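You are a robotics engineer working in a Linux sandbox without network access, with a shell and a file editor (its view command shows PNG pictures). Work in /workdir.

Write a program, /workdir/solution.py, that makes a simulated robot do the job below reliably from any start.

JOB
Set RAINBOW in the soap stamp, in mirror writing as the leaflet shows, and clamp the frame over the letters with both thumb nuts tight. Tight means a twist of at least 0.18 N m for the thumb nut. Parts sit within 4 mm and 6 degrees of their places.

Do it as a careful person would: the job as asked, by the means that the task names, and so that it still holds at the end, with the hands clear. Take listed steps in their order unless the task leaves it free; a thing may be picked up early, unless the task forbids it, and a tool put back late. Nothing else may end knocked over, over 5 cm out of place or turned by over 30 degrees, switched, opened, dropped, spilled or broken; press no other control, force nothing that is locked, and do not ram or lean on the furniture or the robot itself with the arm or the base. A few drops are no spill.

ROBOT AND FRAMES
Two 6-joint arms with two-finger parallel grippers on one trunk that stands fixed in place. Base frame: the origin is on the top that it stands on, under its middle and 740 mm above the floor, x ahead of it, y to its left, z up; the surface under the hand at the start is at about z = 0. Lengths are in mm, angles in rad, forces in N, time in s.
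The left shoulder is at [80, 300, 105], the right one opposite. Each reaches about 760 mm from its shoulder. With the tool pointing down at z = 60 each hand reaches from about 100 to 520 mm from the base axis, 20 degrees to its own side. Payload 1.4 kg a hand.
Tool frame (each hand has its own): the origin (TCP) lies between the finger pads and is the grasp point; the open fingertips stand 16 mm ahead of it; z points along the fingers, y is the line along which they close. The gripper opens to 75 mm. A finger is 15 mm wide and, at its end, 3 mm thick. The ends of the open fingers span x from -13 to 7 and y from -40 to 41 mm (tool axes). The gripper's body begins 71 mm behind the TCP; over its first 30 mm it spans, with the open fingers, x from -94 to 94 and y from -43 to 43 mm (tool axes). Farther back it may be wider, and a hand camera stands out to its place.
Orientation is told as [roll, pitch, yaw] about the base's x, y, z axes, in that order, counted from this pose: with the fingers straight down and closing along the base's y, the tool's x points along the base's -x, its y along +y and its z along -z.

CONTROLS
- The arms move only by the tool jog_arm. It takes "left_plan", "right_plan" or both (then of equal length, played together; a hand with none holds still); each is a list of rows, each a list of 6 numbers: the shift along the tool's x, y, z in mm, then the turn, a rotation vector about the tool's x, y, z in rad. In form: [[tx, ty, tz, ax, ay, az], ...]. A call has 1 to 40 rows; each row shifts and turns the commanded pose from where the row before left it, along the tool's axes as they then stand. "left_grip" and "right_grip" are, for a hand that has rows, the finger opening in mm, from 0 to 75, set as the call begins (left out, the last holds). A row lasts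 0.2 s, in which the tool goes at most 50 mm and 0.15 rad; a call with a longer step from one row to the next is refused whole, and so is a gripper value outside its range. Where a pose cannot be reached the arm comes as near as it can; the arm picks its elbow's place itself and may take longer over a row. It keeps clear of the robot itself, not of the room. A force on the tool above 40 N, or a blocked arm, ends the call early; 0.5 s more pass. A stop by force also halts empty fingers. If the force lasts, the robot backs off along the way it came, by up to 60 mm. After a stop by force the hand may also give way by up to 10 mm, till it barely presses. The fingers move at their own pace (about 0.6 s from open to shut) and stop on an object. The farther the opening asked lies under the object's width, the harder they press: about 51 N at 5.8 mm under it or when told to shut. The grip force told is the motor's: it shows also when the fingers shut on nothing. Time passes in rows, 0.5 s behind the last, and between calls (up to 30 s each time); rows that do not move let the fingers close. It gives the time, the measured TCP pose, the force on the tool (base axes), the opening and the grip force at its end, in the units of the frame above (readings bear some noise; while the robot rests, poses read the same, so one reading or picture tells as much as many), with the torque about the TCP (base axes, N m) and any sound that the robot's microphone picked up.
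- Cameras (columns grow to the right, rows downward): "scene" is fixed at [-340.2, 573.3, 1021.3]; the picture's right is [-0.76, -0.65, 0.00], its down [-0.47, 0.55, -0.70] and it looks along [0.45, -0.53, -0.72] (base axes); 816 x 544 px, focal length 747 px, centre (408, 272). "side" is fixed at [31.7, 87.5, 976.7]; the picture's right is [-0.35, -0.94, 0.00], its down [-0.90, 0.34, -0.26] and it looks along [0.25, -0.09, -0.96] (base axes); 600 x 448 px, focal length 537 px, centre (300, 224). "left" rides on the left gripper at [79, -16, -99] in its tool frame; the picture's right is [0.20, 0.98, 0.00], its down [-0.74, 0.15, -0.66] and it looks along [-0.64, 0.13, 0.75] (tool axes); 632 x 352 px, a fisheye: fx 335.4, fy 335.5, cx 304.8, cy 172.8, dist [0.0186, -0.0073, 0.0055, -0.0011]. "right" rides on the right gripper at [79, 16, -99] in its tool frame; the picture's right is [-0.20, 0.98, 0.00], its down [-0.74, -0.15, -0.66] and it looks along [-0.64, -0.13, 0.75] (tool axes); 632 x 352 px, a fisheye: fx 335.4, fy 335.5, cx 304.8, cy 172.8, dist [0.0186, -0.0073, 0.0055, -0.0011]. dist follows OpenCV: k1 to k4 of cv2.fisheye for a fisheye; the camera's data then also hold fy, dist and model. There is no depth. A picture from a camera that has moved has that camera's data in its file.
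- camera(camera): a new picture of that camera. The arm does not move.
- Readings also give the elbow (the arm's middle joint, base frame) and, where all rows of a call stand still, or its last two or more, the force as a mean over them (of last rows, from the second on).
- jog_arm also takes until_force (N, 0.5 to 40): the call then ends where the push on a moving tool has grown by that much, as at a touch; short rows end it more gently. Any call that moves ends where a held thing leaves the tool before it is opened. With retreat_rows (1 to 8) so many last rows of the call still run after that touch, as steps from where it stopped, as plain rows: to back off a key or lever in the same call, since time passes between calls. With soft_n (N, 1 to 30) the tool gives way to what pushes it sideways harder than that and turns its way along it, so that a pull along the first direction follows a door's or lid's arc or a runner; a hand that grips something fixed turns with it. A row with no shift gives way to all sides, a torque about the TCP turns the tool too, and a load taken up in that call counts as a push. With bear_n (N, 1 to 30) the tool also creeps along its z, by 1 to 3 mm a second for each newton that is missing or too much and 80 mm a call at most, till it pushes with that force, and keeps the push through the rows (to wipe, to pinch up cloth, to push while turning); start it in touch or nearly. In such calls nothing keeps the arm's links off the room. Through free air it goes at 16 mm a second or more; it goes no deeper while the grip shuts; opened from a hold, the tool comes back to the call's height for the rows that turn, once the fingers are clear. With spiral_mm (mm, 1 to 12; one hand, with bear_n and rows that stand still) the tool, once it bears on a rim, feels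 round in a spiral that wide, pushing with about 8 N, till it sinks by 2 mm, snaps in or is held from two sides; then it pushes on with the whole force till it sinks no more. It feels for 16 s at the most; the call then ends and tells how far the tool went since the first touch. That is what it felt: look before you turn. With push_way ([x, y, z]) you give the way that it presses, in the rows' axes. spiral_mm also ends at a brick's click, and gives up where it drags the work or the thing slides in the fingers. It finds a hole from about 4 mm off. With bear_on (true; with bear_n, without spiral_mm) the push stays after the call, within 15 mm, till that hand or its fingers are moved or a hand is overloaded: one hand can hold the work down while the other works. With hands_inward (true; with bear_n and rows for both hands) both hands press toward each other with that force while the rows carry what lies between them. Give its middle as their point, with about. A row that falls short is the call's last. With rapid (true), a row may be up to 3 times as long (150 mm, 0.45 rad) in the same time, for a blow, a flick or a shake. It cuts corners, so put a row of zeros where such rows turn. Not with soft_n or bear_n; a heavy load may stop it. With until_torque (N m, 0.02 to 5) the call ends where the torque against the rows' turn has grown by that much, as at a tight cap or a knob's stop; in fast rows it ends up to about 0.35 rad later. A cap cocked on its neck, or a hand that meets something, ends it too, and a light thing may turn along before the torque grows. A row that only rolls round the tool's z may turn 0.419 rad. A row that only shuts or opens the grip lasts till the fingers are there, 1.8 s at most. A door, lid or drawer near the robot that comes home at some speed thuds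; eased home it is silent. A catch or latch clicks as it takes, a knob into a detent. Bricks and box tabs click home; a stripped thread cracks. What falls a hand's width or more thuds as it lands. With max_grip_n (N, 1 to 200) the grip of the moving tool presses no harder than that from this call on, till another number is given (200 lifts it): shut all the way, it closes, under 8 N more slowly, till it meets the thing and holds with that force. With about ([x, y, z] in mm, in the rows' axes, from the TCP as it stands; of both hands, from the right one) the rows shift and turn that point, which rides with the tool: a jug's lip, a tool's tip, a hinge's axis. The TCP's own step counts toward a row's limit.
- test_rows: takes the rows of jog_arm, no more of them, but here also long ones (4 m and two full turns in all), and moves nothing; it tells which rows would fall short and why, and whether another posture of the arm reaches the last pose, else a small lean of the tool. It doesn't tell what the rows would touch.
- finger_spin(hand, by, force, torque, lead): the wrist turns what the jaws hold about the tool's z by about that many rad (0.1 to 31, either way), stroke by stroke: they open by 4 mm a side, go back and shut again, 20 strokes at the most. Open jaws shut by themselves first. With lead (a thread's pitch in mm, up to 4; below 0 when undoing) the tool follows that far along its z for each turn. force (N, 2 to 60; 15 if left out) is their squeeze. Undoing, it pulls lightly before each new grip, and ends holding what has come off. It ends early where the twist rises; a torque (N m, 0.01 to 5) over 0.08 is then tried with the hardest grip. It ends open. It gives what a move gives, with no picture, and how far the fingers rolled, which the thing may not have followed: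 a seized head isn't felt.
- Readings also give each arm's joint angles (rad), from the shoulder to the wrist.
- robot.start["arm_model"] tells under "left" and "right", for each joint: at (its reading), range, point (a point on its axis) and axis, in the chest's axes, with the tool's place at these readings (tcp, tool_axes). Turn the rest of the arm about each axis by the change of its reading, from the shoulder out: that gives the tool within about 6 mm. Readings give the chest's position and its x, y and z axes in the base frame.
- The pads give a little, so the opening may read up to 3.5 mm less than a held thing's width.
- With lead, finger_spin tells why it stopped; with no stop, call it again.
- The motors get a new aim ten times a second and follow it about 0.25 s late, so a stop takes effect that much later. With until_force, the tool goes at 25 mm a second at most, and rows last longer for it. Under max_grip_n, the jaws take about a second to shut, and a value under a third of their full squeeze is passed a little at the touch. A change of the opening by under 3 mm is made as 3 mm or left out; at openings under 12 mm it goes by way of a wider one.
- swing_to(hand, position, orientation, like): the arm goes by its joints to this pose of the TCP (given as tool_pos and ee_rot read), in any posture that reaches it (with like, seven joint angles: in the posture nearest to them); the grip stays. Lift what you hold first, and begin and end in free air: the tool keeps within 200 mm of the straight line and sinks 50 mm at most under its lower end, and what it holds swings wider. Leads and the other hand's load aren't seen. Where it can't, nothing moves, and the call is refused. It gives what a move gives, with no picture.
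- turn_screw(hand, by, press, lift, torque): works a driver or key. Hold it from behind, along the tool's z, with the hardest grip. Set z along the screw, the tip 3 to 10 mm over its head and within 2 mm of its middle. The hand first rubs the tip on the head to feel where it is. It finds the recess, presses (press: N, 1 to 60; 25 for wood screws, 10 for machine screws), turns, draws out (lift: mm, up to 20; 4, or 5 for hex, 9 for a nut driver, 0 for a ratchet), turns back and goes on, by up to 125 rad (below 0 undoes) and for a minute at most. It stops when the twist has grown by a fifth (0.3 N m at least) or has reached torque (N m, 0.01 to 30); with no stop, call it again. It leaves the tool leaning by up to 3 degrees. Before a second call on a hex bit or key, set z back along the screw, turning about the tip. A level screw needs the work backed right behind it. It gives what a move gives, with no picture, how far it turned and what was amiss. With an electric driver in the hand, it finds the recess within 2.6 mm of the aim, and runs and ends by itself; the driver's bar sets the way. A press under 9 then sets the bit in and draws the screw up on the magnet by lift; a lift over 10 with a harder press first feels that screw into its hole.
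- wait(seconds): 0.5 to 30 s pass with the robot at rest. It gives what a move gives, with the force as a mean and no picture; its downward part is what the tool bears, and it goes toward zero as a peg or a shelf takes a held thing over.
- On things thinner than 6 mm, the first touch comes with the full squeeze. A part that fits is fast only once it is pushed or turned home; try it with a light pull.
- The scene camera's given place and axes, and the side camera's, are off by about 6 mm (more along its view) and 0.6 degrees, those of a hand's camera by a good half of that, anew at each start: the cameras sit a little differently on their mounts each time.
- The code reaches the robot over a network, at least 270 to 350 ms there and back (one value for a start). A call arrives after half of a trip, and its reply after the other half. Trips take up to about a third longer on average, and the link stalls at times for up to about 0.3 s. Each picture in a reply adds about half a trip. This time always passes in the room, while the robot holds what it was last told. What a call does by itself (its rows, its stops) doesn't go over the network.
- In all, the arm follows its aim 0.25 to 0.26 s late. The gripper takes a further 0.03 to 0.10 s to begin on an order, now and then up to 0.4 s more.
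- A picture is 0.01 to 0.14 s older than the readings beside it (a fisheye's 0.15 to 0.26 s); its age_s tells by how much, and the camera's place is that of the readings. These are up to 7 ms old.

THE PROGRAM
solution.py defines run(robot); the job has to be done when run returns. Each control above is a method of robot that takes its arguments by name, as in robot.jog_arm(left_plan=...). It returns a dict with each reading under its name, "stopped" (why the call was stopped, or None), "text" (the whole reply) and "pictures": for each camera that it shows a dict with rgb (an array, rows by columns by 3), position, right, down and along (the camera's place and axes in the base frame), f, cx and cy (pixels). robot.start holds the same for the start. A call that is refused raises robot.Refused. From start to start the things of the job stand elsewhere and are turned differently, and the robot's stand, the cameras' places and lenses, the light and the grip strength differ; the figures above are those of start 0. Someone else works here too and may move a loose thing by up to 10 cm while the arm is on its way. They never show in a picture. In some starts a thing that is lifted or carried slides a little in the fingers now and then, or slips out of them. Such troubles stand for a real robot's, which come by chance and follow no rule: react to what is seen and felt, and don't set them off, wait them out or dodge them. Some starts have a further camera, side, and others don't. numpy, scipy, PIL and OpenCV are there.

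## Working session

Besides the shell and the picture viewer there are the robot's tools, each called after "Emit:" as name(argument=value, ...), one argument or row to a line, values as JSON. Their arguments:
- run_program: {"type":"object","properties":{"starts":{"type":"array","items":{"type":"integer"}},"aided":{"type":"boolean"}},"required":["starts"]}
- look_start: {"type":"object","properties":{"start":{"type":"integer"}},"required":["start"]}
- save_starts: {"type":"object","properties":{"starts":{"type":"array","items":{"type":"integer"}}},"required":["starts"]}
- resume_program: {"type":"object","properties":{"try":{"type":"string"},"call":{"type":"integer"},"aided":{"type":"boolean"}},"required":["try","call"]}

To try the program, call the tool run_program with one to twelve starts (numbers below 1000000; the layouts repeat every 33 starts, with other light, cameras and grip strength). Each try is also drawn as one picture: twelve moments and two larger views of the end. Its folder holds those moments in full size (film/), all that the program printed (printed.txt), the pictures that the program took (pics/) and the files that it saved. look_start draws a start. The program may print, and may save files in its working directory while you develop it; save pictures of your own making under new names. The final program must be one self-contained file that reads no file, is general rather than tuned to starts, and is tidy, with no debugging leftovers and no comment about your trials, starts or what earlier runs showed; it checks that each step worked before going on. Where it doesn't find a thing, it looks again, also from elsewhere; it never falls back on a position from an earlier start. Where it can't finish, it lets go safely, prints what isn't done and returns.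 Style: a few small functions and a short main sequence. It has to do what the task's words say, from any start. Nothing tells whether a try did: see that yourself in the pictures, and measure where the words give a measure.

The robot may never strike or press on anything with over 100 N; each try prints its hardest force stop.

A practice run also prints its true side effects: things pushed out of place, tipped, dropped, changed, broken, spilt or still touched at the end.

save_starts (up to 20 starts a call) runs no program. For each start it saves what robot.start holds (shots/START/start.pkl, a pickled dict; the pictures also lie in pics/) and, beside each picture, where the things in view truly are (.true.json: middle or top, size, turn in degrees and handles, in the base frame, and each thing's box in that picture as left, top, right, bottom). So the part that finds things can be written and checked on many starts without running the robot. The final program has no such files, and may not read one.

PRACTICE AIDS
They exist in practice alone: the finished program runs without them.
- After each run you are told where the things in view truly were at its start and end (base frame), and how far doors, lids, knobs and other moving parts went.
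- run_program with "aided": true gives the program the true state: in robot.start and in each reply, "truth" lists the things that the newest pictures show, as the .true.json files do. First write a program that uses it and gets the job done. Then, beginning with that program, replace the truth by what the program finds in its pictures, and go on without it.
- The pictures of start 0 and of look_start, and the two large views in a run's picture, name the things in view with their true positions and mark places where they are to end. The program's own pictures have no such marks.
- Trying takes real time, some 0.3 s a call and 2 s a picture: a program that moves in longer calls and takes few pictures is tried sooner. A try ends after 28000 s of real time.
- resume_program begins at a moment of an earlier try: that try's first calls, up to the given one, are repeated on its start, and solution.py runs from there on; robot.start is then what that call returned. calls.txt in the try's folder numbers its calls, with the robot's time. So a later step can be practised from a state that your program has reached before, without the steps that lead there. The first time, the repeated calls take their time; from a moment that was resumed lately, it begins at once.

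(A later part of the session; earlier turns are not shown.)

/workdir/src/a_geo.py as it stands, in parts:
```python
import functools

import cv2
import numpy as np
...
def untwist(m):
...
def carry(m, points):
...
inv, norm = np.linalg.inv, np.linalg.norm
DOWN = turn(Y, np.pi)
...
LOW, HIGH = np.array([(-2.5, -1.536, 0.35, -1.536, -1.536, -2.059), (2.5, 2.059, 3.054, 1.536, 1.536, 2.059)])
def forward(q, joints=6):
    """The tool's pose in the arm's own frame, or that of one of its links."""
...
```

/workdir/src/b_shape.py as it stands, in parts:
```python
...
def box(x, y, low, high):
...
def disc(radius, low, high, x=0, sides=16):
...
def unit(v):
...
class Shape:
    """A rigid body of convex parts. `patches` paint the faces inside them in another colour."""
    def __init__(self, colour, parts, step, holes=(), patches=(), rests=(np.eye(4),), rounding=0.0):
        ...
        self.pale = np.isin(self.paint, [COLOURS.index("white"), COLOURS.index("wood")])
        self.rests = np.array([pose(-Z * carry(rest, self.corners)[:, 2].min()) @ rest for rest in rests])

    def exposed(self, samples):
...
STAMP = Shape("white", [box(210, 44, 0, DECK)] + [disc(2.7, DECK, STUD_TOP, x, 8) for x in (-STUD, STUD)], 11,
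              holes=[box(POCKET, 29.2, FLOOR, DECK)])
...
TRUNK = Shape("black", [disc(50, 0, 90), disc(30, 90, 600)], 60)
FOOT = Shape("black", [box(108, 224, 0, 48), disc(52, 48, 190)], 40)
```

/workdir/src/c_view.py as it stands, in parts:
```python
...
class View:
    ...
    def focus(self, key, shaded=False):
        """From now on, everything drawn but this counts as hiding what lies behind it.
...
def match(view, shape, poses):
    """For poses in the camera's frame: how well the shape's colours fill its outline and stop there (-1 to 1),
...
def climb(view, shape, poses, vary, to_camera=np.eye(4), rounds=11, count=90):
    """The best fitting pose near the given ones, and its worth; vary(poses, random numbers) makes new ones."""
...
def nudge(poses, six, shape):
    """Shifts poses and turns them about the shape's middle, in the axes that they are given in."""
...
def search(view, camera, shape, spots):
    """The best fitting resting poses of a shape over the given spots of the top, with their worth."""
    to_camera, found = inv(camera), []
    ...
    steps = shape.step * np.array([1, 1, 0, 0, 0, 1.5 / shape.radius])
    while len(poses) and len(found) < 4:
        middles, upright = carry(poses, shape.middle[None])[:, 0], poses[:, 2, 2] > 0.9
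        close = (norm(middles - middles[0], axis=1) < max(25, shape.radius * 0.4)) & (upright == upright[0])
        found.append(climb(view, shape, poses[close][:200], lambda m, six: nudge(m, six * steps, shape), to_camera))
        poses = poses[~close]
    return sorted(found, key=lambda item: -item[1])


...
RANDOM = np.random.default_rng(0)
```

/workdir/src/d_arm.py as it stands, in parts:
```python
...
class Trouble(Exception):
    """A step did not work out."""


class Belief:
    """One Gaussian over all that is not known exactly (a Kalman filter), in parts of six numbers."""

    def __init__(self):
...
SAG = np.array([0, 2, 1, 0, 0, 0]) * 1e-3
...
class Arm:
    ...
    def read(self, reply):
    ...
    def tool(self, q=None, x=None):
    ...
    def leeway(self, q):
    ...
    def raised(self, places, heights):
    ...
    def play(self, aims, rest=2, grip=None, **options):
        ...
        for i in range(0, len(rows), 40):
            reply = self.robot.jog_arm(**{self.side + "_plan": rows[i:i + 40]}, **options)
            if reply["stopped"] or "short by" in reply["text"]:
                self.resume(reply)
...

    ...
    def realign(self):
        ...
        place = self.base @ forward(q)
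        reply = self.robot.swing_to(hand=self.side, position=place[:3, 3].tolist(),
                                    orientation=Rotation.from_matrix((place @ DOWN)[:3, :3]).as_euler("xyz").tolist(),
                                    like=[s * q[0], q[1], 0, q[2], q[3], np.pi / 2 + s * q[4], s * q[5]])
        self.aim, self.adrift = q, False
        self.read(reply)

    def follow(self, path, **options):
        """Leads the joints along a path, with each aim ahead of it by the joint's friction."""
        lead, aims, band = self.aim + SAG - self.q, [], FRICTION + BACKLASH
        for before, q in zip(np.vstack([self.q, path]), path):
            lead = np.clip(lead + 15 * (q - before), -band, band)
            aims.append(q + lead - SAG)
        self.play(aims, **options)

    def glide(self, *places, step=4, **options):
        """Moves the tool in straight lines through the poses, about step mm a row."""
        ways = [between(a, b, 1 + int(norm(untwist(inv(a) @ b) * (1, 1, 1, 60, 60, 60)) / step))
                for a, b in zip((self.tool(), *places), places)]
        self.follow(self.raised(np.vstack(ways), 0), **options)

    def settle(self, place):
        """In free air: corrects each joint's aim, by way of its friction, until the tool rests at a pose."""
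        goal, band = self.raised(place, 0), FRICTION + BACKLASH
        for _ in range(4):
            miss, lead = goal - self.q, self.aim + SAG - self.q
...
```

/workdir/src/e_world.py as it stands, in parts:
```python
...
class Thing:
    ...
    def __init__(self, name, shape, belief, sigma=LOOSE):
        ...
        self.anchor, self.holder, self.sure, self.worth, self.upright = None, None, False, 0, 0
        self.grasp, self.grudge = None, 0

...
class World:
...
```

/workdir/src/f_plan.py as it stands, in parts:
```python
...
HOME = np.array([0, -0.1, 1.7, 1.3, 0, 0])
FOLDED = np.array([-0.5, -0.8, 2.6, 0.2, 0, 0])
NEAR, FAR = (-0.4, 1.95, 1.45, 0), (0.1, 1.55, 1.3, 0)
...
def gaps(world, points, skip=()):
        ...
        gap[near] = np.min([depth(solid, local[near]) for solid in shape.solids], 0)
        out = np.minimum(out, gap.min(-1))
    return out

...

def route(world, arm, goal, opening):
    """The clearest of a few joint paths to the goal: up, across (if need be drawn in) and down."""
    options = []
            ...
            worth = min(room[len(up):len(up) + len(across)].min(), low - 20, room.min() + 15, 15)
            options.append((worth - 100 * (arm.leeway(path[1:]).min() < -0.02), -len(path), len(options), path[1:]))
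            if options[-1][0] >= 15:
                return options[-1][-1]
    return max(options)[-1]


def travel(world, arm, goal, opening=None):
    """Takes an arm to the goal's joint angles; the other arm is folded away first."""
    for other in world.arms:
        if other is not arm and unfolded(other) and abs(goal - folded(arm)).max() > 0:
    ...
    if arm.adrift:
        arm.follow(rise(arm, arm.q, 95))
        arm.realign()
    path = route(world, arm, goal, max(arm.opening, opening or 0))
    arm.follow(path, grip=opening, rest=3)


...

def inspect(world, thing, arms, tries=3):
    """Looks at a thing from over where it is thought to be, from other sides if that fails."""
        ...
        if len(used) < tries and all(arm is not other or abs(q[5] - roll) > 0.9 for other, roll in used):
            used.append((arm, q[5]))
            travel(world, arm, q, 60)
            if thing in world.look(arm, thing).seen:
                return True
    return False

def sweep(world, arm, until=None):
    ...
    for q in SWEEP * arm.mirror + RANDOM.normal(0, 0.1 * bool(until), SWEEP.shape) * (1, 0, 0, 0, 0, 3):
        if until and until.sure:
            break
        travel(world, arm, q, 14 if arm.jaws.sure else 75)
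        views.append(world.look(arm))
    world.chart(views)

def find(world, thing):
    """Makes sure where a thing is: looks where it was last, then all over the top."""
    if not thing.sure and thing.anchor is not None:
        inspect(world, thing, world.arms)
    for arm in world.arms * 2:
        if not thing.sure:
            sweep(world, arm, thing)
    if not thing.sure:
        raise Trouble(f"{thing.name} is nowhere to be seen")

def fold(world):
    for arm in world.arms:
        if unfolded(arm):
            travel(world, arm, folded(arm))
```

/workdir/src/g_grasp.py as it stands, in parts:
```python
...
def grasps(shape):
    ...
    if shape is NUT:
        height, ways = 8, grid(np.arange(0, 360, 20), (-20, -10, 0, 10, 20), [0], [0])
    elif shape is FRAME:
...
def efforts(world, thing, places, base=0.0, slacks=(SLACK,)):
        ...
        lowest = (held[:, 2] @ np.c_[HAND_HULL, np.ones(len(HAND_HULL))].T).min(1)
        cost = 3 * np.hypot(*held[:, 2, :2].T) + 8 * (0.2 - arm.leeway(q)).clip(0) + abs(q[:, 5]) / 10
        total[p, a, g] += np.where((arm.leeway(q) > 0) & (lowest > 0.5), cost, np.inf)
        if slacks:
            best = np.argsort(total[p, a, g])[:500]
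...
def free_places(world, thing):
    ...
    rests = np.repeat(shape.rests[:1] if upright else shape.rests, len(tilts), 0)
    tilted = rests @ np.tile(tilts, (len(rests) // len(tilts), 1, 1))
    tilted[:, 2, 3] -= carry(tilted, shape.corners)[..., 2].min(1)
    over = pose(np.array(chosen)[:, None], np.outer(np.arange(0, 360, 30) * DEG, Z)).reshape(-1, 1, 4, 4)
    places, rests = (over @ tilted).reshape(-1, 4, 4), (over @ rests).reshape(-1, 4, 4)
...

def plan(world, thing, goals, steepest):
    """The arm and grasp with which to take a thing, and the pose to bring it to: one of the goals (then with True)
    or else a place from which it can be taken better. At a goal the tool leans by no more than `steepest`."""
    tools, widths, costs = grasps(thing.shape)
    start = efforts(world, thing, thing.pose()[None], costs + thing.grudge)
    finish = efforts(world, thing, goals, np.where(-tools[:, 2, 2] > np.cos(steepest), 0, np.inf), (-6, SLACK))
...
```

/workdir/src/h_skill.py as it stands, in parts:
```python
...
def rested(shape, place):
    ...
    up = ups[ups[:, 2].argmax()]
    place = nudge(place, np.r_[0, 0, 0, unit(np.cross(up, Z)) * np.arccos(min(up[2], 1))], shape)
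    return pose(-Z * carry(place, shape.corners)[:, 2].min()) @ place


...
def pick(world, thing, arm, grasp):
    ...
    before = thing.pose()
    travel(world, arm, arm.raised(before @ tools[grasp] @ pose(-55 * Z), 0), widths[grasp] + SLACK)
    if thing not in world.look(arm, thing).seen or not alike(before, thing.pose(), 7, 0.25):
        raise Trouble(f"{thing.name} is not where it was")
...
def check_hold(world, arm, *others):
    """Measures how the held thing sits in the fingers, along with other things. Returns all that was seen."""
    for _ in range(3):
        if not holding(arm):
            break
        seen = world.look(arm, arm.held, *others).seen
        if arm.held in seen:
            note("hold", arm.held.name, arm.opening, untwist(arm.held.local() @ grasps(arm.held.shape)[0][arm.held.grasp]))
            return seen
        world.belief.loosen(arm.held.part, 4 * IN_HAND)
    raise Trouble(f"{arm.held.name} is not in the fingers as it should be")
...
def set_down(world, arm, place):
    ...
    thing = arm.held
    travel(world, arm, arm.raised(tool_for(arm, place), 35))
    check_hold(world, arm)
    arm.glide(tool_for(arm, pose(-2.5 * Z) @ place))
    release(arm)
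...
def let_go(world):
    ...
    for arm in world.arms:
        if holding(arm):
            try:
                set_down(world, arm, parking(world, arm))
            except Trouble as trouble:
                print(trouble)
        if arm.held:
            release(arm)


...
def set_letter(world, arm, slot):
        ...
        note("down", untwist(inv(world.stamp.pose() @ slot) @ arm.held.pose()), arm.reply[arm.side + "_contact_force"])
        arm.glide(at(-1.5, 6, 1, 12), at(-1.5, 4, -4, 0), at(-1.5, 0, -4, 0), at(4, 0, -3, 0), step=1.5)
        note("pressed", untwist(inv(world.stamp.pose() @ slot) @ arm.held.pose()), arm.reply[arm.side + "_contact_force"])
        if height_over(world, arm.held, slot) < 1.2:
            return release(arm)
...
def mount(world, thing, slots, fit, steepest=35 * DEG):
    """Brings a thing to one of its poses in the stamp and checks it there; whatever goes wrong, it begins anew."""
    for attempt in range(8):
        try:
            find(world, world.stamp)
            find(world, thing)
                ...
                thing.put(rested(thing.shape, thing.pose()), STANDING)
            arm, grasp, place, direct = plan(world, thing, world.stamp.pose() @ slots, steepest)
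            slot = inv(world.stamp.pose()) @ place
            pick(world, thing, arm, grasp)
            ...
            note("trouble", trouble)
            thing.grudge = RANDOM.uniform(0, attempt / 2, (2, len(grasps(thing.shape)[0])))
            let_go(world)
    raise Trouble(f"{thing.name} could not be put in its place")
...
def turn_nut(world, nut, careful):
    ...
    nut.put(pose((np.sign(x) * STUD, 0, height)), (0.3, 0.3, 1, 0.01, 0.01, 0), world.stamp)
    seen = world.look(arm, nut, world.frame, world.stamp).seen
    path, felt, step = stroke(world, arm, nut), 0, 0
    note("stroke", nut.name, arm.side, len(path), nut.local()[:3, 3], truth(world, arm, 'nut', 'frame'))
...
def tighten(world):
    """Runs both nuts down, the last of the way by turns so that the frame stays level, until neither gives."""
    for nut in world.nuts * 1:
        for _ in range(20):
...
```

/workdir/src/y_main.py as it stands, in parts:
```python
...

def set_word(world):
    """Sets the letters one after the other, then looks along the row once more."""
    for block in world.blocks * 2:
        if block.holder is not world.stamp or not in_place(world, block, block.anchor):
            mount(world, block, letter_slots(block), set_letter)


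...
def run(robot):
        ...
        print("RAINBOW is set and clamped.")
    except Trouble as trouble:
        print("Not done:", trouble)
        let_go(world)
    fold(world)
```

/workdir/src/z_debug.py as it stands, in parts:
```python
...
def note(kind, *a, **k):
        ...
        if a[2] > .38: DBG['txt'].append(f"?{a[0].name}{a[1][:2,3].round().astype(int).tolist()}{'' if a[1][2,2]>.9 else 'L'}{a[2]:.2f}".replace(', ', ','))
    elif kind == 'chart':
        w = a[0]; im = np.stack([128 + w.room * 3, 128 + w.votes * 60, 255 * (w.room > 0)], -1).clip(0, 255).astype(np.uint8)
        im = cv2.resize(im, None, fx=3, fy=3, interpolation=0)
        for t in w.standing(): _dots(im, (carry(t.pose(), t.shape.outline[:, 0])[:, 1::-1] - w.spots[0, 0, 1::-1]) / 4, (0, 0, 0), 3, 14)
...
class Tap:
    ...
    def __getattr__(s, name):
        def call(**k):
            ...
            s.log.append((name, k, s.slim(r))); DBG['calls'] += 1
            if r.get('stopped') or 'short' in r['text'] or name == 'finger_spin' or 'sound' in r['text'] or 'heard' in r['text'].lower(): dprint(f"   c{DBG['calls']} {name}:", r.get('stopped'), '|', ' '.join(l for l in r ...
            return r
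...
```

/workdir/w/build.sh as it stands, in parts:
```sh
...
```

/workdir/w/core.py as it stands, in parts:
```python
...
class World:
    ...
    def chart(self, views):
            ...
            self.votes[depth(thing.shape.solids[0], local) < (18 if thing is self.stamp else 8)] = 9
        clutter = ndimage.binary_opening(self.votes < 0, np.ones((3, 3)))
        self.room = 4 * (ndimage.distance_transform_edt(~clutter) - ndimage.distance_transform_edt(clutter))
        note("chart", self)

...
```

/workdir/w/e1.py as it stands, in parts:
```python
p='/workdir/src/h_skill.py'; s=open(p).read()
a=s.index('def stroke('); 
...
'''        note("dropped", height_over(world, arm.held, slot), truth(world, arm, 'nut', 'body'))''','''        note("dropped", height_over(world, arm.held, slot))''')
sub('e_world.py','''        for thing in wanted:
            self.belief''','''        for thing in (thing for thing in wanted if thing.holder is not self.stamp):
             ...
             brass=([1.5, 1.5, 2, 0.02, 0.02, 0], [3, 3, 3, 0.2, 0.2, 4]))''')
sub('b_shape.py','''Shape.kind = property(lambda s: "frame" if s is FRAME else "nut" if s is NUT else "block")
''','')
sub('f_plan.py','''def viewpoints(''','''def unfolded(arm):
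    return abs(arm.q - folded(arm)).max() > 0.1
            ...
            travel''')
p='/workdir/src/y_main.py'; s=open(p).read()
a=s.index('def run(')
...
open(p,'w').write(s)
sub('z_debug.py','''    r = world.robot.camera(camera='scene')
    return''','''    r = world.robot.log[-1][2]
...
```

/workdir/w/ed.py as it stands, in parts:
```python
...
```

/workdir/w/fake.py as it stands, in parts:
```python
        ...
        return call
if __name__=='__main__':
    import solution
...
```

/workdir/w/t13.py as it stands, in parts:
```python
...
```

```bash
cd /workdir/w; cp -r ../src src_old2; python - <<'E'
from ed import sub
sub('a_geo.py','import functools\n','import functools\nfrom contextlib import suppress\n')
sub('b_shape.py','FOOT = Shape("black", [box(108, 224, 0, 48), disc(52, 48, 190)], 40)','FOOT = Shape("black", [box(76, 204, 0, 10), disc(40, 10, 190)], 40)',
'''        self.rests = np.array([pose(-Z * carry(rest, self.corners)[:, 2].min()) @ rest for rest in rests])
''','''        self.rests = self.grounded(np.array(rests))

    def grounded(self, poses, level=0):
        """The poses, shifted up or down until the shape touches that level."""
        return pose(np.multiply.outer(level - carry(poses, self.corners)[..., 2].min(-1), Z)) @ poses
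''')
sub('c_view.py','''    while len(poses) and len(found) < 4:''','''    while len(poses) and len(found) < 6:''',
'''        found.append(climb(view, shape, poses[close][:200], lambda m, six: nudge(m, six * steps, shape), to_camera))
        poses = poses[~close]
''','''        place, worth = climb(view, shape, poses[close][:200], lambda m, six: nudge(m, six * steps, shape), to_camera)
        found.append((place, worth))
        if len(shape.rests) > 1 and upright[0] and worth > 0.42:
            lean = lambda m, six: shape.grounded(nudge(m, six * (2, 2, 0, 0.15, 0.15, 0.15), shape), place[2, 3])
            leaning, worth = climb(view, shape, place[None], lean, to_camera, 14)
            found += [(leaning, worth - 0.06)] * int(leaning[2, 2] < 0.985)
        poses = poses[~close]
''','''"""The best fitting resting poses of a shape over the given spots of the top, with their worth."""''',
'''"""The best fitting poses of a shape over the given spots of the top, with their worth. A block may also lean."""''')
sub('d_arm.py','''    """A step did not work out."""
''','''    """A step did not work out."""


class Blocked(Trouble):
    """The robot's own body is in the way; nothing has moved."""
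''',
'''            reply = self.robot.jog_arm(**{self.side + "_plan": rows[i:i + 40]}, **options)
''','''            reply = self.robot.jog_arm(**{self.side + "_plan": rows[i:i + 40]}, **options)
''',
'''        reply = self.robot.swing_to(hand=self.side, position=place[:3, 3].tolist(),
                                    orientation=Rotation.from_matrix((place @ DOWN)[:3, :3]).as_euler("xyz").tolist(),
                                    like=[s * q[0], q[1], 0, q[2], q[3], np.pi / 2 + s * q[4], s * q[5]])
        self.aim, self.adrift = q, False
        self.read(reply)

    def follow(self, path, **options):
        """Leads the joints along a path, with each aim ahead of it by the joint's friction."""
''','''        with suppress(self.robot.Refused):
            reply = self.robot.swing_to(hand=self.side, position=place[:3, 3].tolist(),
                                        orientation=Rotation.from_matrix((place @ DOWN)[:3, :3]).as_euler("xyz").tolist(),
                                        like=[s * q[0], q[1], 0, q[2], q[3], np.pi / 2 + s * q[4], s * q[5]])
            self.aim, self.adrift = q, False
            self.read(reply)

    def leading(self, path):
        """The aims that lead the joints along a path: each is ahead of it by the joint's friction."""
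''','''            aims.append(q + lead - SAG)
        self.play(aims, **options)
''','''            aims.append(q + lead - SAG)
        return np.clip(aims, LOW + 0.003, HIGH - 0.003)

    def manages(self, path):
        """Asks the robot whether the arm can follow a joint path without meeting the robot itself."""
        aims = self.leading(path)[::-1][::len(path) // 40 + 1][::-1]
        places = forward(np.vstack([self.aim, aims]))
        rows = untwist(inv(places[:-1]) @ places[1:]).round(4).tolist()
        return "short" not in self.robot.test_rows(**{self.side + "_plan": rows})["text"]

    def follow(self, path, **options):
        self.play(self.leading(path), **options)
''')
sub('e_world.py','self.grasp, self.grudge = None, 0','self.grasp = None')
sub('f_plan.py','FOLDED = np.array([-0.5, -0.8, 2.6, 0.2, 0, 0])','FOLDED = np.array([-0.9, -0.15, 1.8, 1.3, 0, 0])',
'''        out = np.minimum(out, gap.min(-1))''','''        out = np.minimum(out, gap.min(-1) - 6 * (shape in (TRUNK, FOOT)))''',
'''def route(world, arm, goal, opening):
    """The clearest of a few joint paths to the goal: up, across (if need be drawn in) and down."""''',
'''def routes(world, arm, goal, opening):
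    """The clearest of a few joint paths to the goal: up, across (if need be drawn in) and down."""''',
'''            options.append((worth - 100 * (arm.leeway(path[1:]).min() < -0.02), -len(path), len(options), path[1:]))
            if options[-1][0] >= 15:
                return options[-1][-1]
    return max(options)[-1]


def travel(world, arm, goal, opening=None):
    """Takes an arm to the goal's joint angles; the other arm is folded away first."""
''','''            options.append((worth - 100 * (arm.leeway(path[1:]).min() < -0.02), path[1:]))
            if options[-1][0] >= 15:
                yield path[1:]
    options.sort(key=lambda option: (-option[0], len(option[1])))
    yield from (path for worth, path in options if min(options[0][0] - 2, 4) < worth < 15)


def travel(world, arm, goal, opening=None, onward=()):
    """Takes an arm to the goal's joint angles, if it can go on from there through the poses `onward`.
    The other arm is folded away first."""
''','''        arm.follow(rise(arm, arm.q, 95))
        arm.realign()
    path = route(world, arm, goal, max(arm.opening, opening or 0))
    arm.follow(path, grip=opening, rest=3)
''','''        with suppress(Trouble):
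            arm.follow(rise(arm, arm.q, 95))
        arm.realign()
    for path in routes(world, arm, goal, max(arm.opening, opening or 0)):
        if arm.manages(np.vstack([path, *(arm.raised(place, 0) for place in onward)])):
            return arm.follow(path, grip=opening, rest=3)
    raise Blocked(f"the robot is in the way of its {arm.side} arm")
''',
'''            used.append((arm, q[5]))
            travel(world, arm, q, 60)
            if thing in world.look(arm, thing).seen:
                return True
''','''            with suppress(Blocked):
                travel(world, arm, q, 60)
                used.append((arm, q[5]))
                if thing in world.look(arm, thing).seen and not doubtful(thing):
                    return True
''',
'''def inspect(world''','''def doubtful(thing):
    return not thing.sure or not thing.holder and thing.worth < (0.57 if thing.shape is not STAMP else 0)


def inspect(world''',
'''        if until and until.sure:
            break
        travel(world, arm, q, 14 if arm.jaws.sure else 75)
        views.append(world.look(arm))
''','''        if until and not doubtful(until):
            break
        with suppress(Blocked):
            travel(world, arm, q, 14 if arm.jaws.sure else 75)
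            views.append(world.look(arm))
''','''    if not thing.sure and thing.anchor is not None:
        inspect(world, thing, world.arms)
    for arm in world.arms * 2:
        if not thing.sure:
''','''    if doubtful(thing) and thing.anchor is not None:
        inspect(world, thing, world.arms)
    for arm in world.arms * 2:
        if doubtful(thing):
''')
sub('g_grasp.py','''+ abs(q[:, 5]) / 10
''','''+ abs(q[:, 5]) / 10
        cost += 6 * (abs(q[:, 0]) - 1.4).clip(0)
''','''    tilted = rests @ np.tile(tilts, (len(rests) // len(tilts), 1, 1))
    tilted[:, 2, 3] -= carry(tilted, shape.corners)[..., 2].min(1)
''','''    tilted = shape.grounded(rests @ np.tile(tilts, (len(rests) // len(tilts), 1, 1)))
''','def plan(world, thing, goals, steepest):','def plan(world, thing, goals, steepest, grudge):','costs + thing.grudge','costs + grudge',
'''    or else a place from which it can be taken better. At a goal the tool leans by no more than `steepest`."""''',
'''    or else a place from which it can be taken better. At a goal the tool leans by no more than `steepest`.
    `grudge` is an extra cost by [arm, grasp]."""''')
sub('h_skill.py','''    place = nudge(place, np.r_[0, 0, 0, unit(np.cross(up, Z)) * np.arccos(min(up[2], 1))], shape)
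    return pose(-Z * carry(place, shape.corners)[:, 2].min()) @ place
''','''    return shape.grounded(nudge(place, np.r_[0, 0, 0, unit(np.cross(up, Z)) * np.arccos(min(up[2], 1))], shape))
''','''    travel(world, arm, arm.raised(before @ tools[grasp] @ pose(-55 * Z), 0), widths[grasp] + SLACK)
''','''    hold = before @ tools[grasp]
    travel(world, arm, arm.raised(hold @ pose(-55 * Z), 0), widths[grasp] + SLACK,
           [hold @ pose(-25 * Z), hold, pose(-4 * Z) @ hold, pose(45 * Z) @ hold])
''','''    travel(world, arm, arm.raised(tool_for(arm, place), 35))
    check_hold(world, arm)
''','''    travel(world, arm, arm.raised(tool_for(arm, place), 35), onward=[tool_for(arm, place)])
    with suppress(Trouble):
        check_hold(world, arm)
''','''        if holding(arm):
            try:
                set_down(world, arm, parking(world, arm))
            except Trouble as trouble:
                print(trouble)
        if arm.held:
            release(arm)
''','''        for _ in range(3):
            with suppress(Trouble):
                if holding(arm):
                    set_down(world, arm, parking(world, arm))
        with suppress(Trouble):
            if arm.held:
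                release(arm)
''','''        arm.glide(at(-1.5, 6, 1, 12), at(-1.5, 4, -4, 0), at(-1.5, 0, -4, 0), at(4, 0, -3, 0), step=1.5)
''','''        low = min(height_over(world, arm.held, slot), 5.5) - 2
        arm.glide(at(-1.5, 7, low, 12), at(-1.5, 4, low - 6, 0), at(-1.5, 0, low - 6, 0), at(4, 0, low - 5, 0), step=1.5)
''','if height_over(world, arm.held, slot) < 1.2:','if height_over(world, arm.held, slot) < 2.8:',
'''    for attempt in range(8):
        try:
''','''    tools = grasps(thing.shape)[0][:, :3, :3]
    grudge = np.zeros((2, len(tools)))
    for _ in range(12):
        arm = None
        try:
''','steepest)\n            slot','steepest, grudge)\n            slot',
'''            thing.grudge = RANDOM.uniform(0, attempt / 2, (2, len(grasps(thing.shape)[0])))
''','''            if arm:
                likeness = np.exp(-2.5 * ((tools - tools[grasp]) ** 2).sum((1, 2)))
                grudge[world.arms.index(arm)] += likeness * (6 if isinstance(trouble, Blocked) else 1)
            else:
                thing.sure, thing.worth = False, 0
''','world.nuts * 1:','world.nuts:','    seen = world.look(arm, nut, world.frame, world.stamp).seen\n','    world.look(arm, nut, world.frame, world.stamp)\n')
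sub('y_main.py','''def set_word(world):
    """Sets the letters one after the other, then looks along the row once more."""
    for block in world.blocks * 2:
        if block.holder is not world.stamp or not in_place(world, block, block.anchor):
            mount(world, block, letter_slots(block), set_letter)
''','''def absent_letters(world):
    """Looks across the stamp and tells the letters whose colour does not show in their place."""
    along = world.stamp.pose()[:3, 0]
    arm, q = min(viewpoints(world, world.stamp, world.arms), key=lambda way: abs(way[0].tool(way[1])[:3, 0] @ along) > 0.35)
    travel(world, arm, q, 60)
    view = world.look(arm, world.stamp)
    for block in world.blocks:
        view.focus(block)
        fit, share = match(view, block.shape, (inv(view.place(world.belief.x)) @ block.pose())[None])
        note("row", block.name, fit, share)
        if share > 0.4 and fit < 0.15:
            yield block


def set_word(world):
    for block in world.blocks:
        mount(world, block, letter_slots(block), set_letter)
    for block in list(absent_letters(world)):
        if not in_place(world, block, block.anchor):
            mount(world, block, letter_slots(block), set_letter)
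''','''    except Trouble as trouble:
        print("Not done:", trouble)
        let_go(world)
    fold(world)''','''    except Trouble as trouble:
        print("Not done:", trouble)
        let_go(world)
    fold(world)''')
sub('f_plan.py','''    for arm in world.arms:
        if unfolded(arm):
            travel(world, arm, folded(arm))
''','''    for arm in world.arms * 2:
        with suppress(Trouble):
            if unfolded(arm):
                travel(world, arm, folded(arm))
''')
sub('z_debug.py',"if r.get('stopped') or 'short' in r['text']","if r.get('stopped') or 'short' in r['text'] or 'leant' in r['text']")
E
sh build.sh; export OMP_NUM_THREADS=1; sed -n 1,12p lib.py; time python t5.py 030_start9 030_start11 030_start28 030_start1
```

```text
import pickle,sys,os,glob,time
SRC=''.join(open(f).read() for f in sorted(glob.glob('/workdir/src/[a-y]_*.py')))
open('/workdir/w/core.py','w').write(SRC)
from core import *
from truth import truth
np.set_printoptions(linewidth=200,suppress=True,precision=2)
def bgr(im,g=1.0): return np.clip(im[...,::-1].astype(float)*g,0,255).astype(np.uint8)
def sheet(ims,cols,out='/workdir/w/a.png'):
    ims=[i if i.ndim==3 else cv2.cvtColor(i,cv2.COLOR_GRAY2BGR) for i in ims];H=max(i.shape[0] for i in ims);W=max(i.shape[1] for i in ims)
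    ims=[cv2.copyMakeBorder(i,0,H-i.shape[0],0,W-i.shape[1],0) for i in ims]
    while len(ims)%cols: ims.append(np.zeros_like(ims[0]))
    cv2.imwrite(out,np.vstack([np.hstack(ims[i:i+cols]) for i in range(0,len(ims),cols)]))
9 stamp(-1,-1,0 -0°) frame(-1,-2,-0 -1°) R(-0,-1,3 -2° tilt18) A(1,-1,-2 -0°) I(-1,-0,-0 1°) N(-2,-0,0 -0°) B(-0,-0,0 -4°) O(-0,-0,-0 0°) W(-1,0,1 0°) nut 1(-1,-0,-0) nut 2(-2,-1,-0) rack(18,3,-0 -1°) rej 11 25
11 stamp(-2,1,0 -0°) frame(-5,2,-0 -1°) R(-1,-0,-1 0°) A(-2,1,-1 -0°) I(-2,-5,-7 51° tilt89) N(-2,0,-0 1°) B(-3,1,-1 8°) O(-1,3,0 -2° tilt5) W(-3,-0,-7 -124° tilt92) nut 1(-3,1,-0) nut 2(-1,0,-1) rack(-2,3,0 -1°) rej 19 35
28 stamp(-2,-5,0 -0°) frame(-4,-6,0 -1°) R(-2,-3,1 -0°) A(2,-4,-1 -0°) I(-3,-5,-9 -4° tilt90) N(-3,-3,1 -1°) B(-2,-3,0 1°) O(-1,-2,-1 -2°) W(0,-5,1 2°) nut 1(-1,-7,-0) nut 2(1,-4,0) rack(-2,-5,-1 -1°) rej 23 30
1 stamp(-0,-1,0 -0°) frame(-1,-1,1 -1°) R(-2,-2,0 1°) A(-0,-1,1 1°) I(1,-1,-1 -0°) N(0,-1,0 1°) B(-1,-2,0 -1°) O(1,1,-2 -1°) W(-0,-1,-0 -1°) nut 1(-0,-0,-0) nut 2(0,-2,-0) rack(-1,-1,1 -0°) rej 25 26
real	1m2.010s
user	1m54.354s
sys	0m1.549s
```

```bash
cd /workdir/w; export OMP_NUM_THREADS=1; python mont.py m1.png 2 0.7 $(ls /tmp/o/030_start28/dbg/*chart* | tail -1) $(ls /tmp/o/030_start11/dbg/*chart* | tail -1) $(ls /tmp/o/030_start9/dbg/*chart* | tail -1) $(ls /tmp/o/030_start1/dbg/*chart* | tail -1); grep -o "^#[0-9]*\|?*rack[^ ]* *[-.0-9m/]*" /tmp/o/030_start9/dbg.txt | tr '\n' ' '
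```

```text
#0 ?rack[335,-39].65  ?rack[334,-106].53  rack .40m.48/.78/.71/0 #1 rack .41m.51/.93/.76/0 ?rack[335,-39].74  rack .61m.70/1/.96/0 #2 rack .71m.63/.52/.99/1 #3 #4 #5 #6 #7 #8 #9 #10 #12 rack .71m.46/.16/.91/3 #13 #14 #15 #16 #17 #18 #19 #20 #21 #22 
```

View /workdir/w/m1.png

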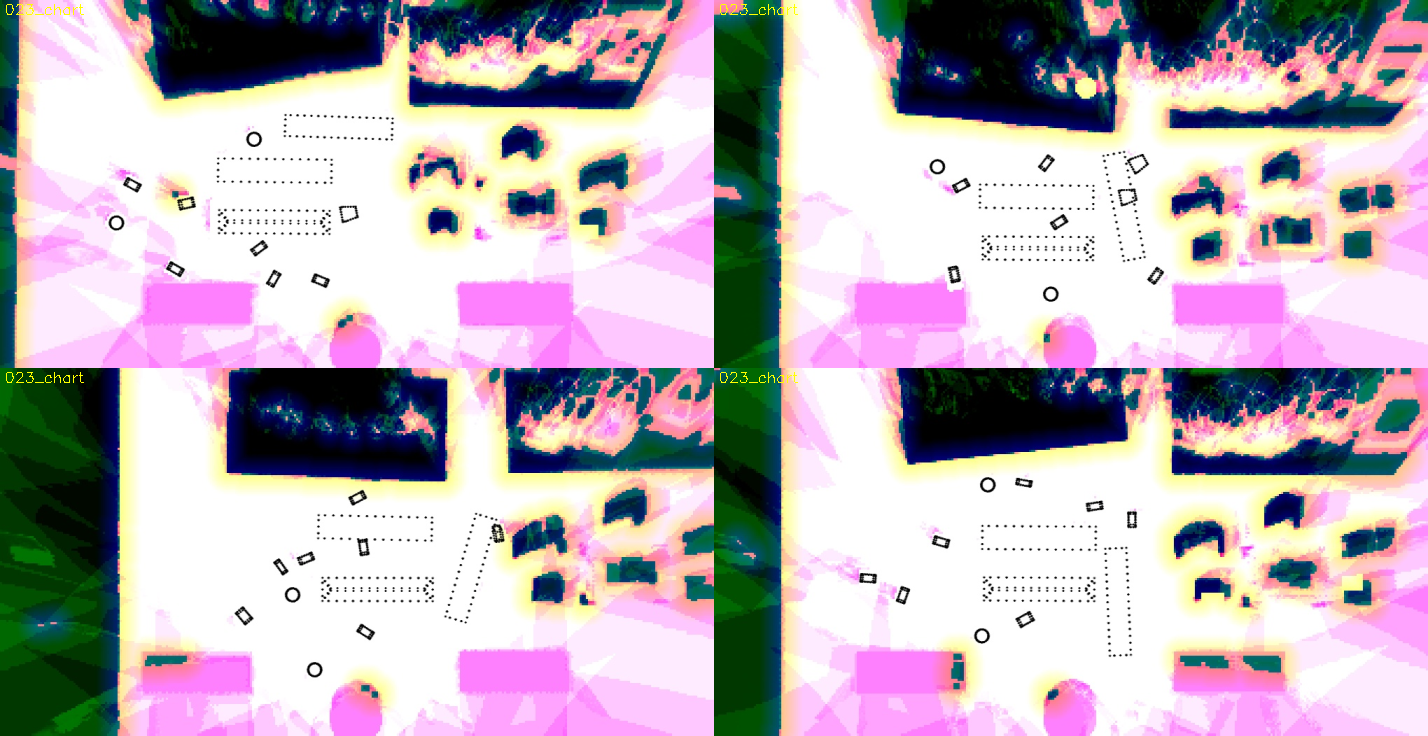

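```bash
cd /workdir/w; export OMP_NUM_THREADS=1; python - <<'E'
from ed import sub
sub('e_world.py','''        clutter = ndimage''','''        for shape, place in self.own:
            self.votes[depth(shape.solids[0], carry(inv(place), self.spots + Z)) < 8] = 9
        clutter = ndimage''')
sub('f_plan.py','''                if thing in world.look(arm, thing).seen and not doubtful(thing):
''','''                view = world.look(arm, thing)
                world.chart([view])
                if thing in view.seen and not doubtful(thing):
''')
sub('e_world.py','''        note("chart", self)''','''        note("chart", self, len(views))''')
sub('z_debug.py',"    elif kind == 'chart':\n","    elif kind == 'chart':\n        if a[1] < 2: return\n")
E
sh build.sh; cat > t7.py <<'E'
from off import *
import core
out=[]
core.note=lambda k,*a,**kw: out.append(f"{a[1][0]}{'' if a[3] is 'direct' else '>'}{kw['cost']:.0f}") if k=='plan' else None
class R:
    def __init__(s,S): s.start=S
def one(st):
    w=World(R(start(0)));O=true_poses(st);out.clear();t0=time.time()
    for t in w.things: t.put(O.get(t.name),t.sigma);t.sure=True
    jobs=[(b,letter_slots(b),.6) for b in w.blocks]+[(w.frame,pose(23*Z,[0*Z,np.pi*Z]),.6)]+[(n,pose((x,0,37),np.outer(np.arange(0,360,20)*DEG,Z)),.05) for n,x in zip(w.nuts,(88,-88))]
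    for b,slots,steep in jobs:
        out.append(' '+b.name[:1]+':')
        if b.anchor is None: out.append('?');continue
        try:
            for i in range(3):
                arm,g,place,d=plan(w,b,w.stamp.pose()@slots,steep,0)
                if d: break
                b.put(place,b.sigma)
        except Trouble: out.append('NOWAY')
        b.put(slots[0],b.sigma,w.stamp)
    print(st,''.join(out),round(time.time()-t0),flush=True)
if __name__=='__main__':
    from multiprocessing import Pool
    Pool(2).map(one,list(map(int,sys.argv[1:])) or range(33),1)
E
python -W ignore t7.py; python -c "
from off import *
print(truth(9)['letter rack'])"; grep -m3 rack ../runs/030_start9/printed.txt | cut -c1-200;  python mont.py m1.png 1 0.7 /tmp/o/030_start9/dbg/001_*
```

```text
0  R:r2 A:r2 I:r5 N:r2 B:r3 O:r3 W:r6 f:r4 n:r2 n:r2 5
1  R:r3 A:l>7r2 I:l>7r4 N:l>6r2 B:r>6r3 O:l>6r3 W:r5 f:r4 n:l2 n:l2 10
2  R:r1 A:r2 I:r6 N:r3 B:r4 O:l>5r2 W:r3 f:r4 n:r2 n:l3 7
3  R:r2 A:r4 I:r4 N:r6 B:r6 O:r3 W:l>5r2 f:r4 n:r2 n:l2 6
4  R:r2 A:l>5r2 I:r6 N:r2 B:r3 O:r3 W:r3 f:r4 n:r2 n:l>10l2 6
6  R:r2 A:r6 I:r6 N:r3 B:r4 O:r3 W:r5 f:r4 n:r2 n:l2 4
5  R:r2 A:l>11r2 I:l>7r4 N:l>5r2 B:r6 O:r3 W:l>6r4 f:r4 n:l2 n:l2 8
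7  R:r2 A:l>5r2 I:r4 N:l>5r2 B:r3 O:r6 W:r2 f:r4 n:r2 n:l2 7
8  R:r3 A:r3 I:r5 N:r3 B:r3 O:r3 W:r2 f:r4 n:r2 n:r2 5
9  R:r2 A:l>5r2 I:r8 N:r3 B:r4 O:r4 W:l>5r2 f:r4 n:r2 n:r2 7
10  R:l2 A:r3 I:r5 N:r3 B:r>6r3 O:l>5r2 W:r5 f:r4 n:r2 n:l3 7
12  R:l2 A:r4 I:r6 N:r3 B:r>5r3 O:r6 W:l>4r2 f:r4 n:r2 n:r2 6
11  R:l2 A:l>5r2 I:r5 N:l>5r2 B:r>6r3 O:l>6r2 W:r3 f:r4 n:l2 n:l2 9
13  R:r2 A:r3 I:r5 N:r3 B:r>6r3 O:r3 W:l>4r2 f:r4 n:r2 n:r2 6
14  R:r2 A:l>6r2 I:r4 N:r3 B:r>6r3 O:r4 W:r2 f:r4 n:l2 n:r2 6
15  R:r2 A:r3 I:r6 N:r2 B:r3 O:r6 W:l>5r2 f:r4 n:r2 n:l2 6
16  R:l2 A:l>9r3 I:r4 N:r3 B:r4 O:r3 W:l>6r4 f:r4 n:l2 n:l>7l2 6
18  R:l2 A:r>5r3 I:r8 N:r2 B:r3 O:r2 W:r6 f:r4 n:r2 n:l2 6
17  R:l3 A:l>5r2 I:l>7r4 N:l>5r2 B:l>6r3 O:l>5r2 W:r2 f:r4 n:r2 n:l2 9
20  R:r5 A:r>5r2 I:r5 N:r2 B:r3 O:r3 W:r4 f:r4 n:r2 n:r2 4
19  R:l1 A:l>5r3 I:r4 N:r2 B:l>5r3 O:l>5r3 W:l>6r4 f:r4 n:l2 n:l2 8
21  R:r2 A:r3 I:r5 N:r3 B:r3 O:l>6r2 W:r3 f:r4 n:l2 n:l2 5
22  R:r5 A:l>5r3 I:r5 N:r3 B:r3 O:r2 W:r2 f:r4 n:r2 n:r2 4
23  R:l2 A:r4 I:r8 N:r2 B:r3 O:r>7r2 W:l>5r2 f:r4 n:r2 n:r2 6
24  R:l4 A:l>18l>5r2 I:r5 N:r2 B:r5 O:l>5r2 W:l>5r2 f:r4 n:l2 n:l2 8
25  R:r2 A:r3 I:l>7r4 N:r3 B:l>6r3 O:r2 W:l>4r2 f:r4 n:r2 n:l2 6
26  R:r3 A:r2 I:l>7r4 N:l>5r2 B:l>9r3 O:r3 W:r2 f:r4 n:l2 n:l2 7
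27  R:l2 A:r2 I:r4 N:r6 B:r3 O:r6 W:l>6r4 f:r5 n:l2 n:NOWAY 7
28  R:l2 A:l8 I:r8 N:r6 B:l5 O:l>13l5 W:l>6l4 f:l4 n:l2 n:l2 6
30  R:r2 A:l>5r2 I:r4 N:r3 B:l>5r3 O:r4 W:r>5r2 f:r4 n:r2 n:l2 6
29  R:l2 A:r3 I:r5 N:l>5r2 B:r5 O:l>5r2 W:r2 f:r4 n:l>6r2 n:r2 9
31  R:l2 A:r3 I:r5 N:l>5r2 B:r3 O:r3 W:l>4r2 f:r4 n:l2 n:l2 6
32  R:r2 A:r3 I:r8 N:r3 B:r>5r3 O:r3 W:l>5r2 f:r4 n:r2 n:r2 7
{'name': 'letter rack', 'centre': [np.float64(315.0), np.float64(-40.0), np.float64(6.0)], 'yaw': -90, 'size': [216, 44, 12]}
```

View /workdir/w/m1.png

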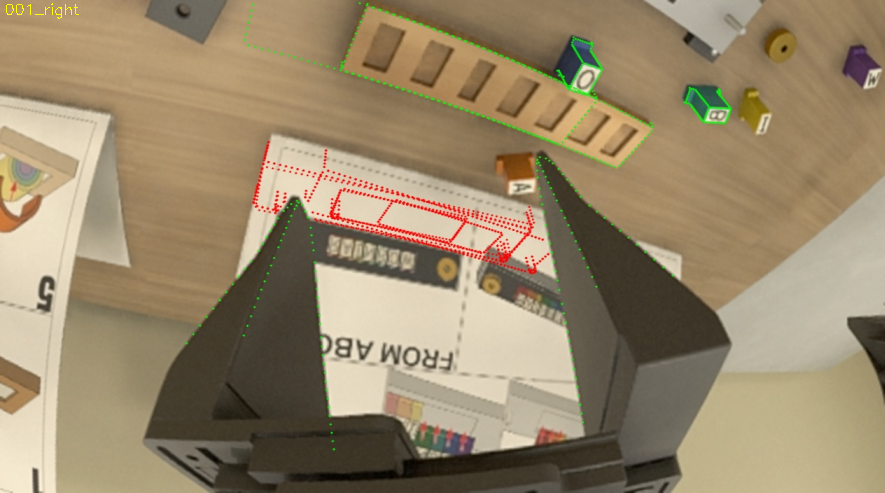

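```bash
cd /workdir/w; export OMP_NUM_THREADS=1; python t13.py | awk 'NF>3' | cut -c1-150; python -c "
from off import *
print({n:t['centre'] for n,t in truth(27).items() if 'nut' in n or 'block' in n})"; ls ../shots/27/pics; python mont.py m1.png 2 1.3 ../shots/27/pics/*scene.png ../shots/16/pics/*scene.png
```

```text
0 10 ['thumb (146,-212) d32 t276']
1 10 ['thumb (128,168) d24 t231']
2 10 ['thumb (94,-12) d176 t125', 'thumb (25,99) d89 t113']
3 10 ['yellow(157,-221) d43 t289']
4 10 ['thumb (12,-77) d111 t88']
5 10 ['orange(117,219) d3 t264']
6 10 ['orange(79,53) d135 t121']
8 10 ['yellow(116,-162) d26 t218']
9 10 ['thumb (65,80) d108 t124']
10 10 ['yellow(83,146) d42 t185', 'thumb (151,257) d37 t314']
11 10 ['teal l(115,-164) d24 t219', 'blue l(116,217) d2 t262', 'thumb (81,35) d153 t116']
12 10 ['thumb (151,-177) d39 t253']
13 10 ['teal l(44,-96) d92 t121']
15 10 ['blue l(126,-179) d15 t237']
16 10 ['orange(149,286) d35 t337', 'thumb (64,178) d10 t201']
17 10 ['teal l(87,-21) d167 t119']
18 10 ['purple(102,-171) d17 t216']
21 10 ['green (137,-216) d23 t273', 'blue l(105,174) d14 t220']
23 10 ['orange(126,-148) d42 t215', 'blue l(149,-314) d35 t361']
24 10 ['orange(141,290) d27 t337', 'yellow(131,155) d37 t223', 'thumb (85,147) d41 t187']
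26 10 ['teal l(123,222) d9 t270']
27 10 ['green (140,189) d26 t254', 'thumb (134,262) d20 t309']
28 10 ['red le(109,160) d28 t212', 'blue l(126,346) d12 t380']
29 10 ['thumb (127,238) d13 t285', 'thumb (57,-82) d106 t120']
31 10 ['teal l(142,-166) d36 t239']
32 10 ['purple(158,212) d44 t283']
{'red letter block': [332.0, 203.0, 15.0], 'orange letter block': [365.0, -190.0, 15.0], 'yellow letter block': [128.0, 11.0, 15.0], 'green letter block': [140.0, 189.0, 15.0], 'teal letter block': [241.0, -151.0, 15.0], 'blue letter block': [407.0, 35.0, 15.0], 'purple letter block': [240.0, 222.0, 15.0], 'thumb nut 283': [330.0, 283.0, 6.0], 'thumb nut 262': [134.0, 262.0, 6.0]}
000_left.json
000_left.png
000_left.true.json
000_right.json
000_right.png
000_right.true.json
000_scene.json
000_scene.png
000_scene.true.json
000_side.json
000_side.png
000_side.true.json
```

View /workdir/w/m1.png

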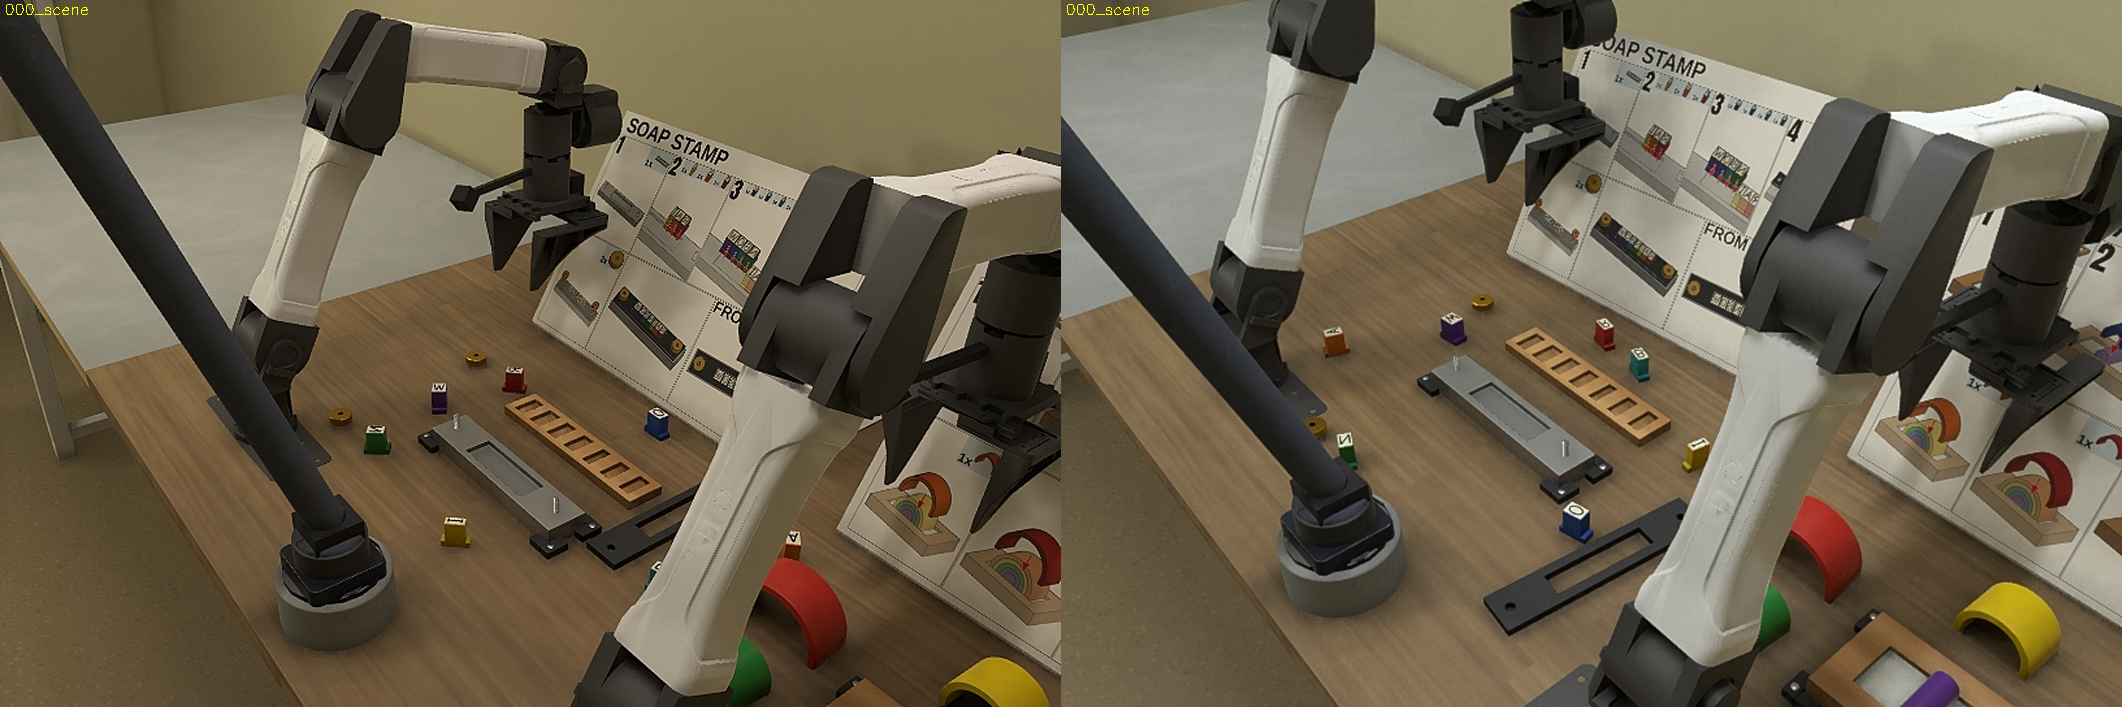

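```bash
cd /workdir/w; export OMP_NUM_THREADS=1; python - <<'E'
from ed import sub
sub('g_grasp.py','grid(np.arange(0, 360, 20), (-20, -10, 0, 10, 20), [0], [0])','grid(np.arange(0, 360, 20), np.arange(-40, 41, 10), [0], (0, 1.5))')
E
sh build.sh; python -W ignore t7.py 27 16 4 29; rm -rf ../runs/0[01]*/log.pkl.bak
```

```text
16  R:l2 A:l>9r2 I:r4 N:r3 B:r4 O:r3 W:l>6r4 f:r4 n:l2 n:l>8l2 8
27  R:l2 A:r2 I:r4 N:r6 B:r3 O:r6 W:l>6r4 f:r5 n:l2 n:l>9l2 8
4  R:r2 A:l>5r2 I:r6 N:r2 B:r3 O:r3 W:r3 f:r4 n:r2 n:l>8l2 7
29  R:l2 A:r3 I:r5 N:l>5r2 B:r5 O:l>5r2 W:r2 f:r4 n:l>6r2 n:r2 10
```

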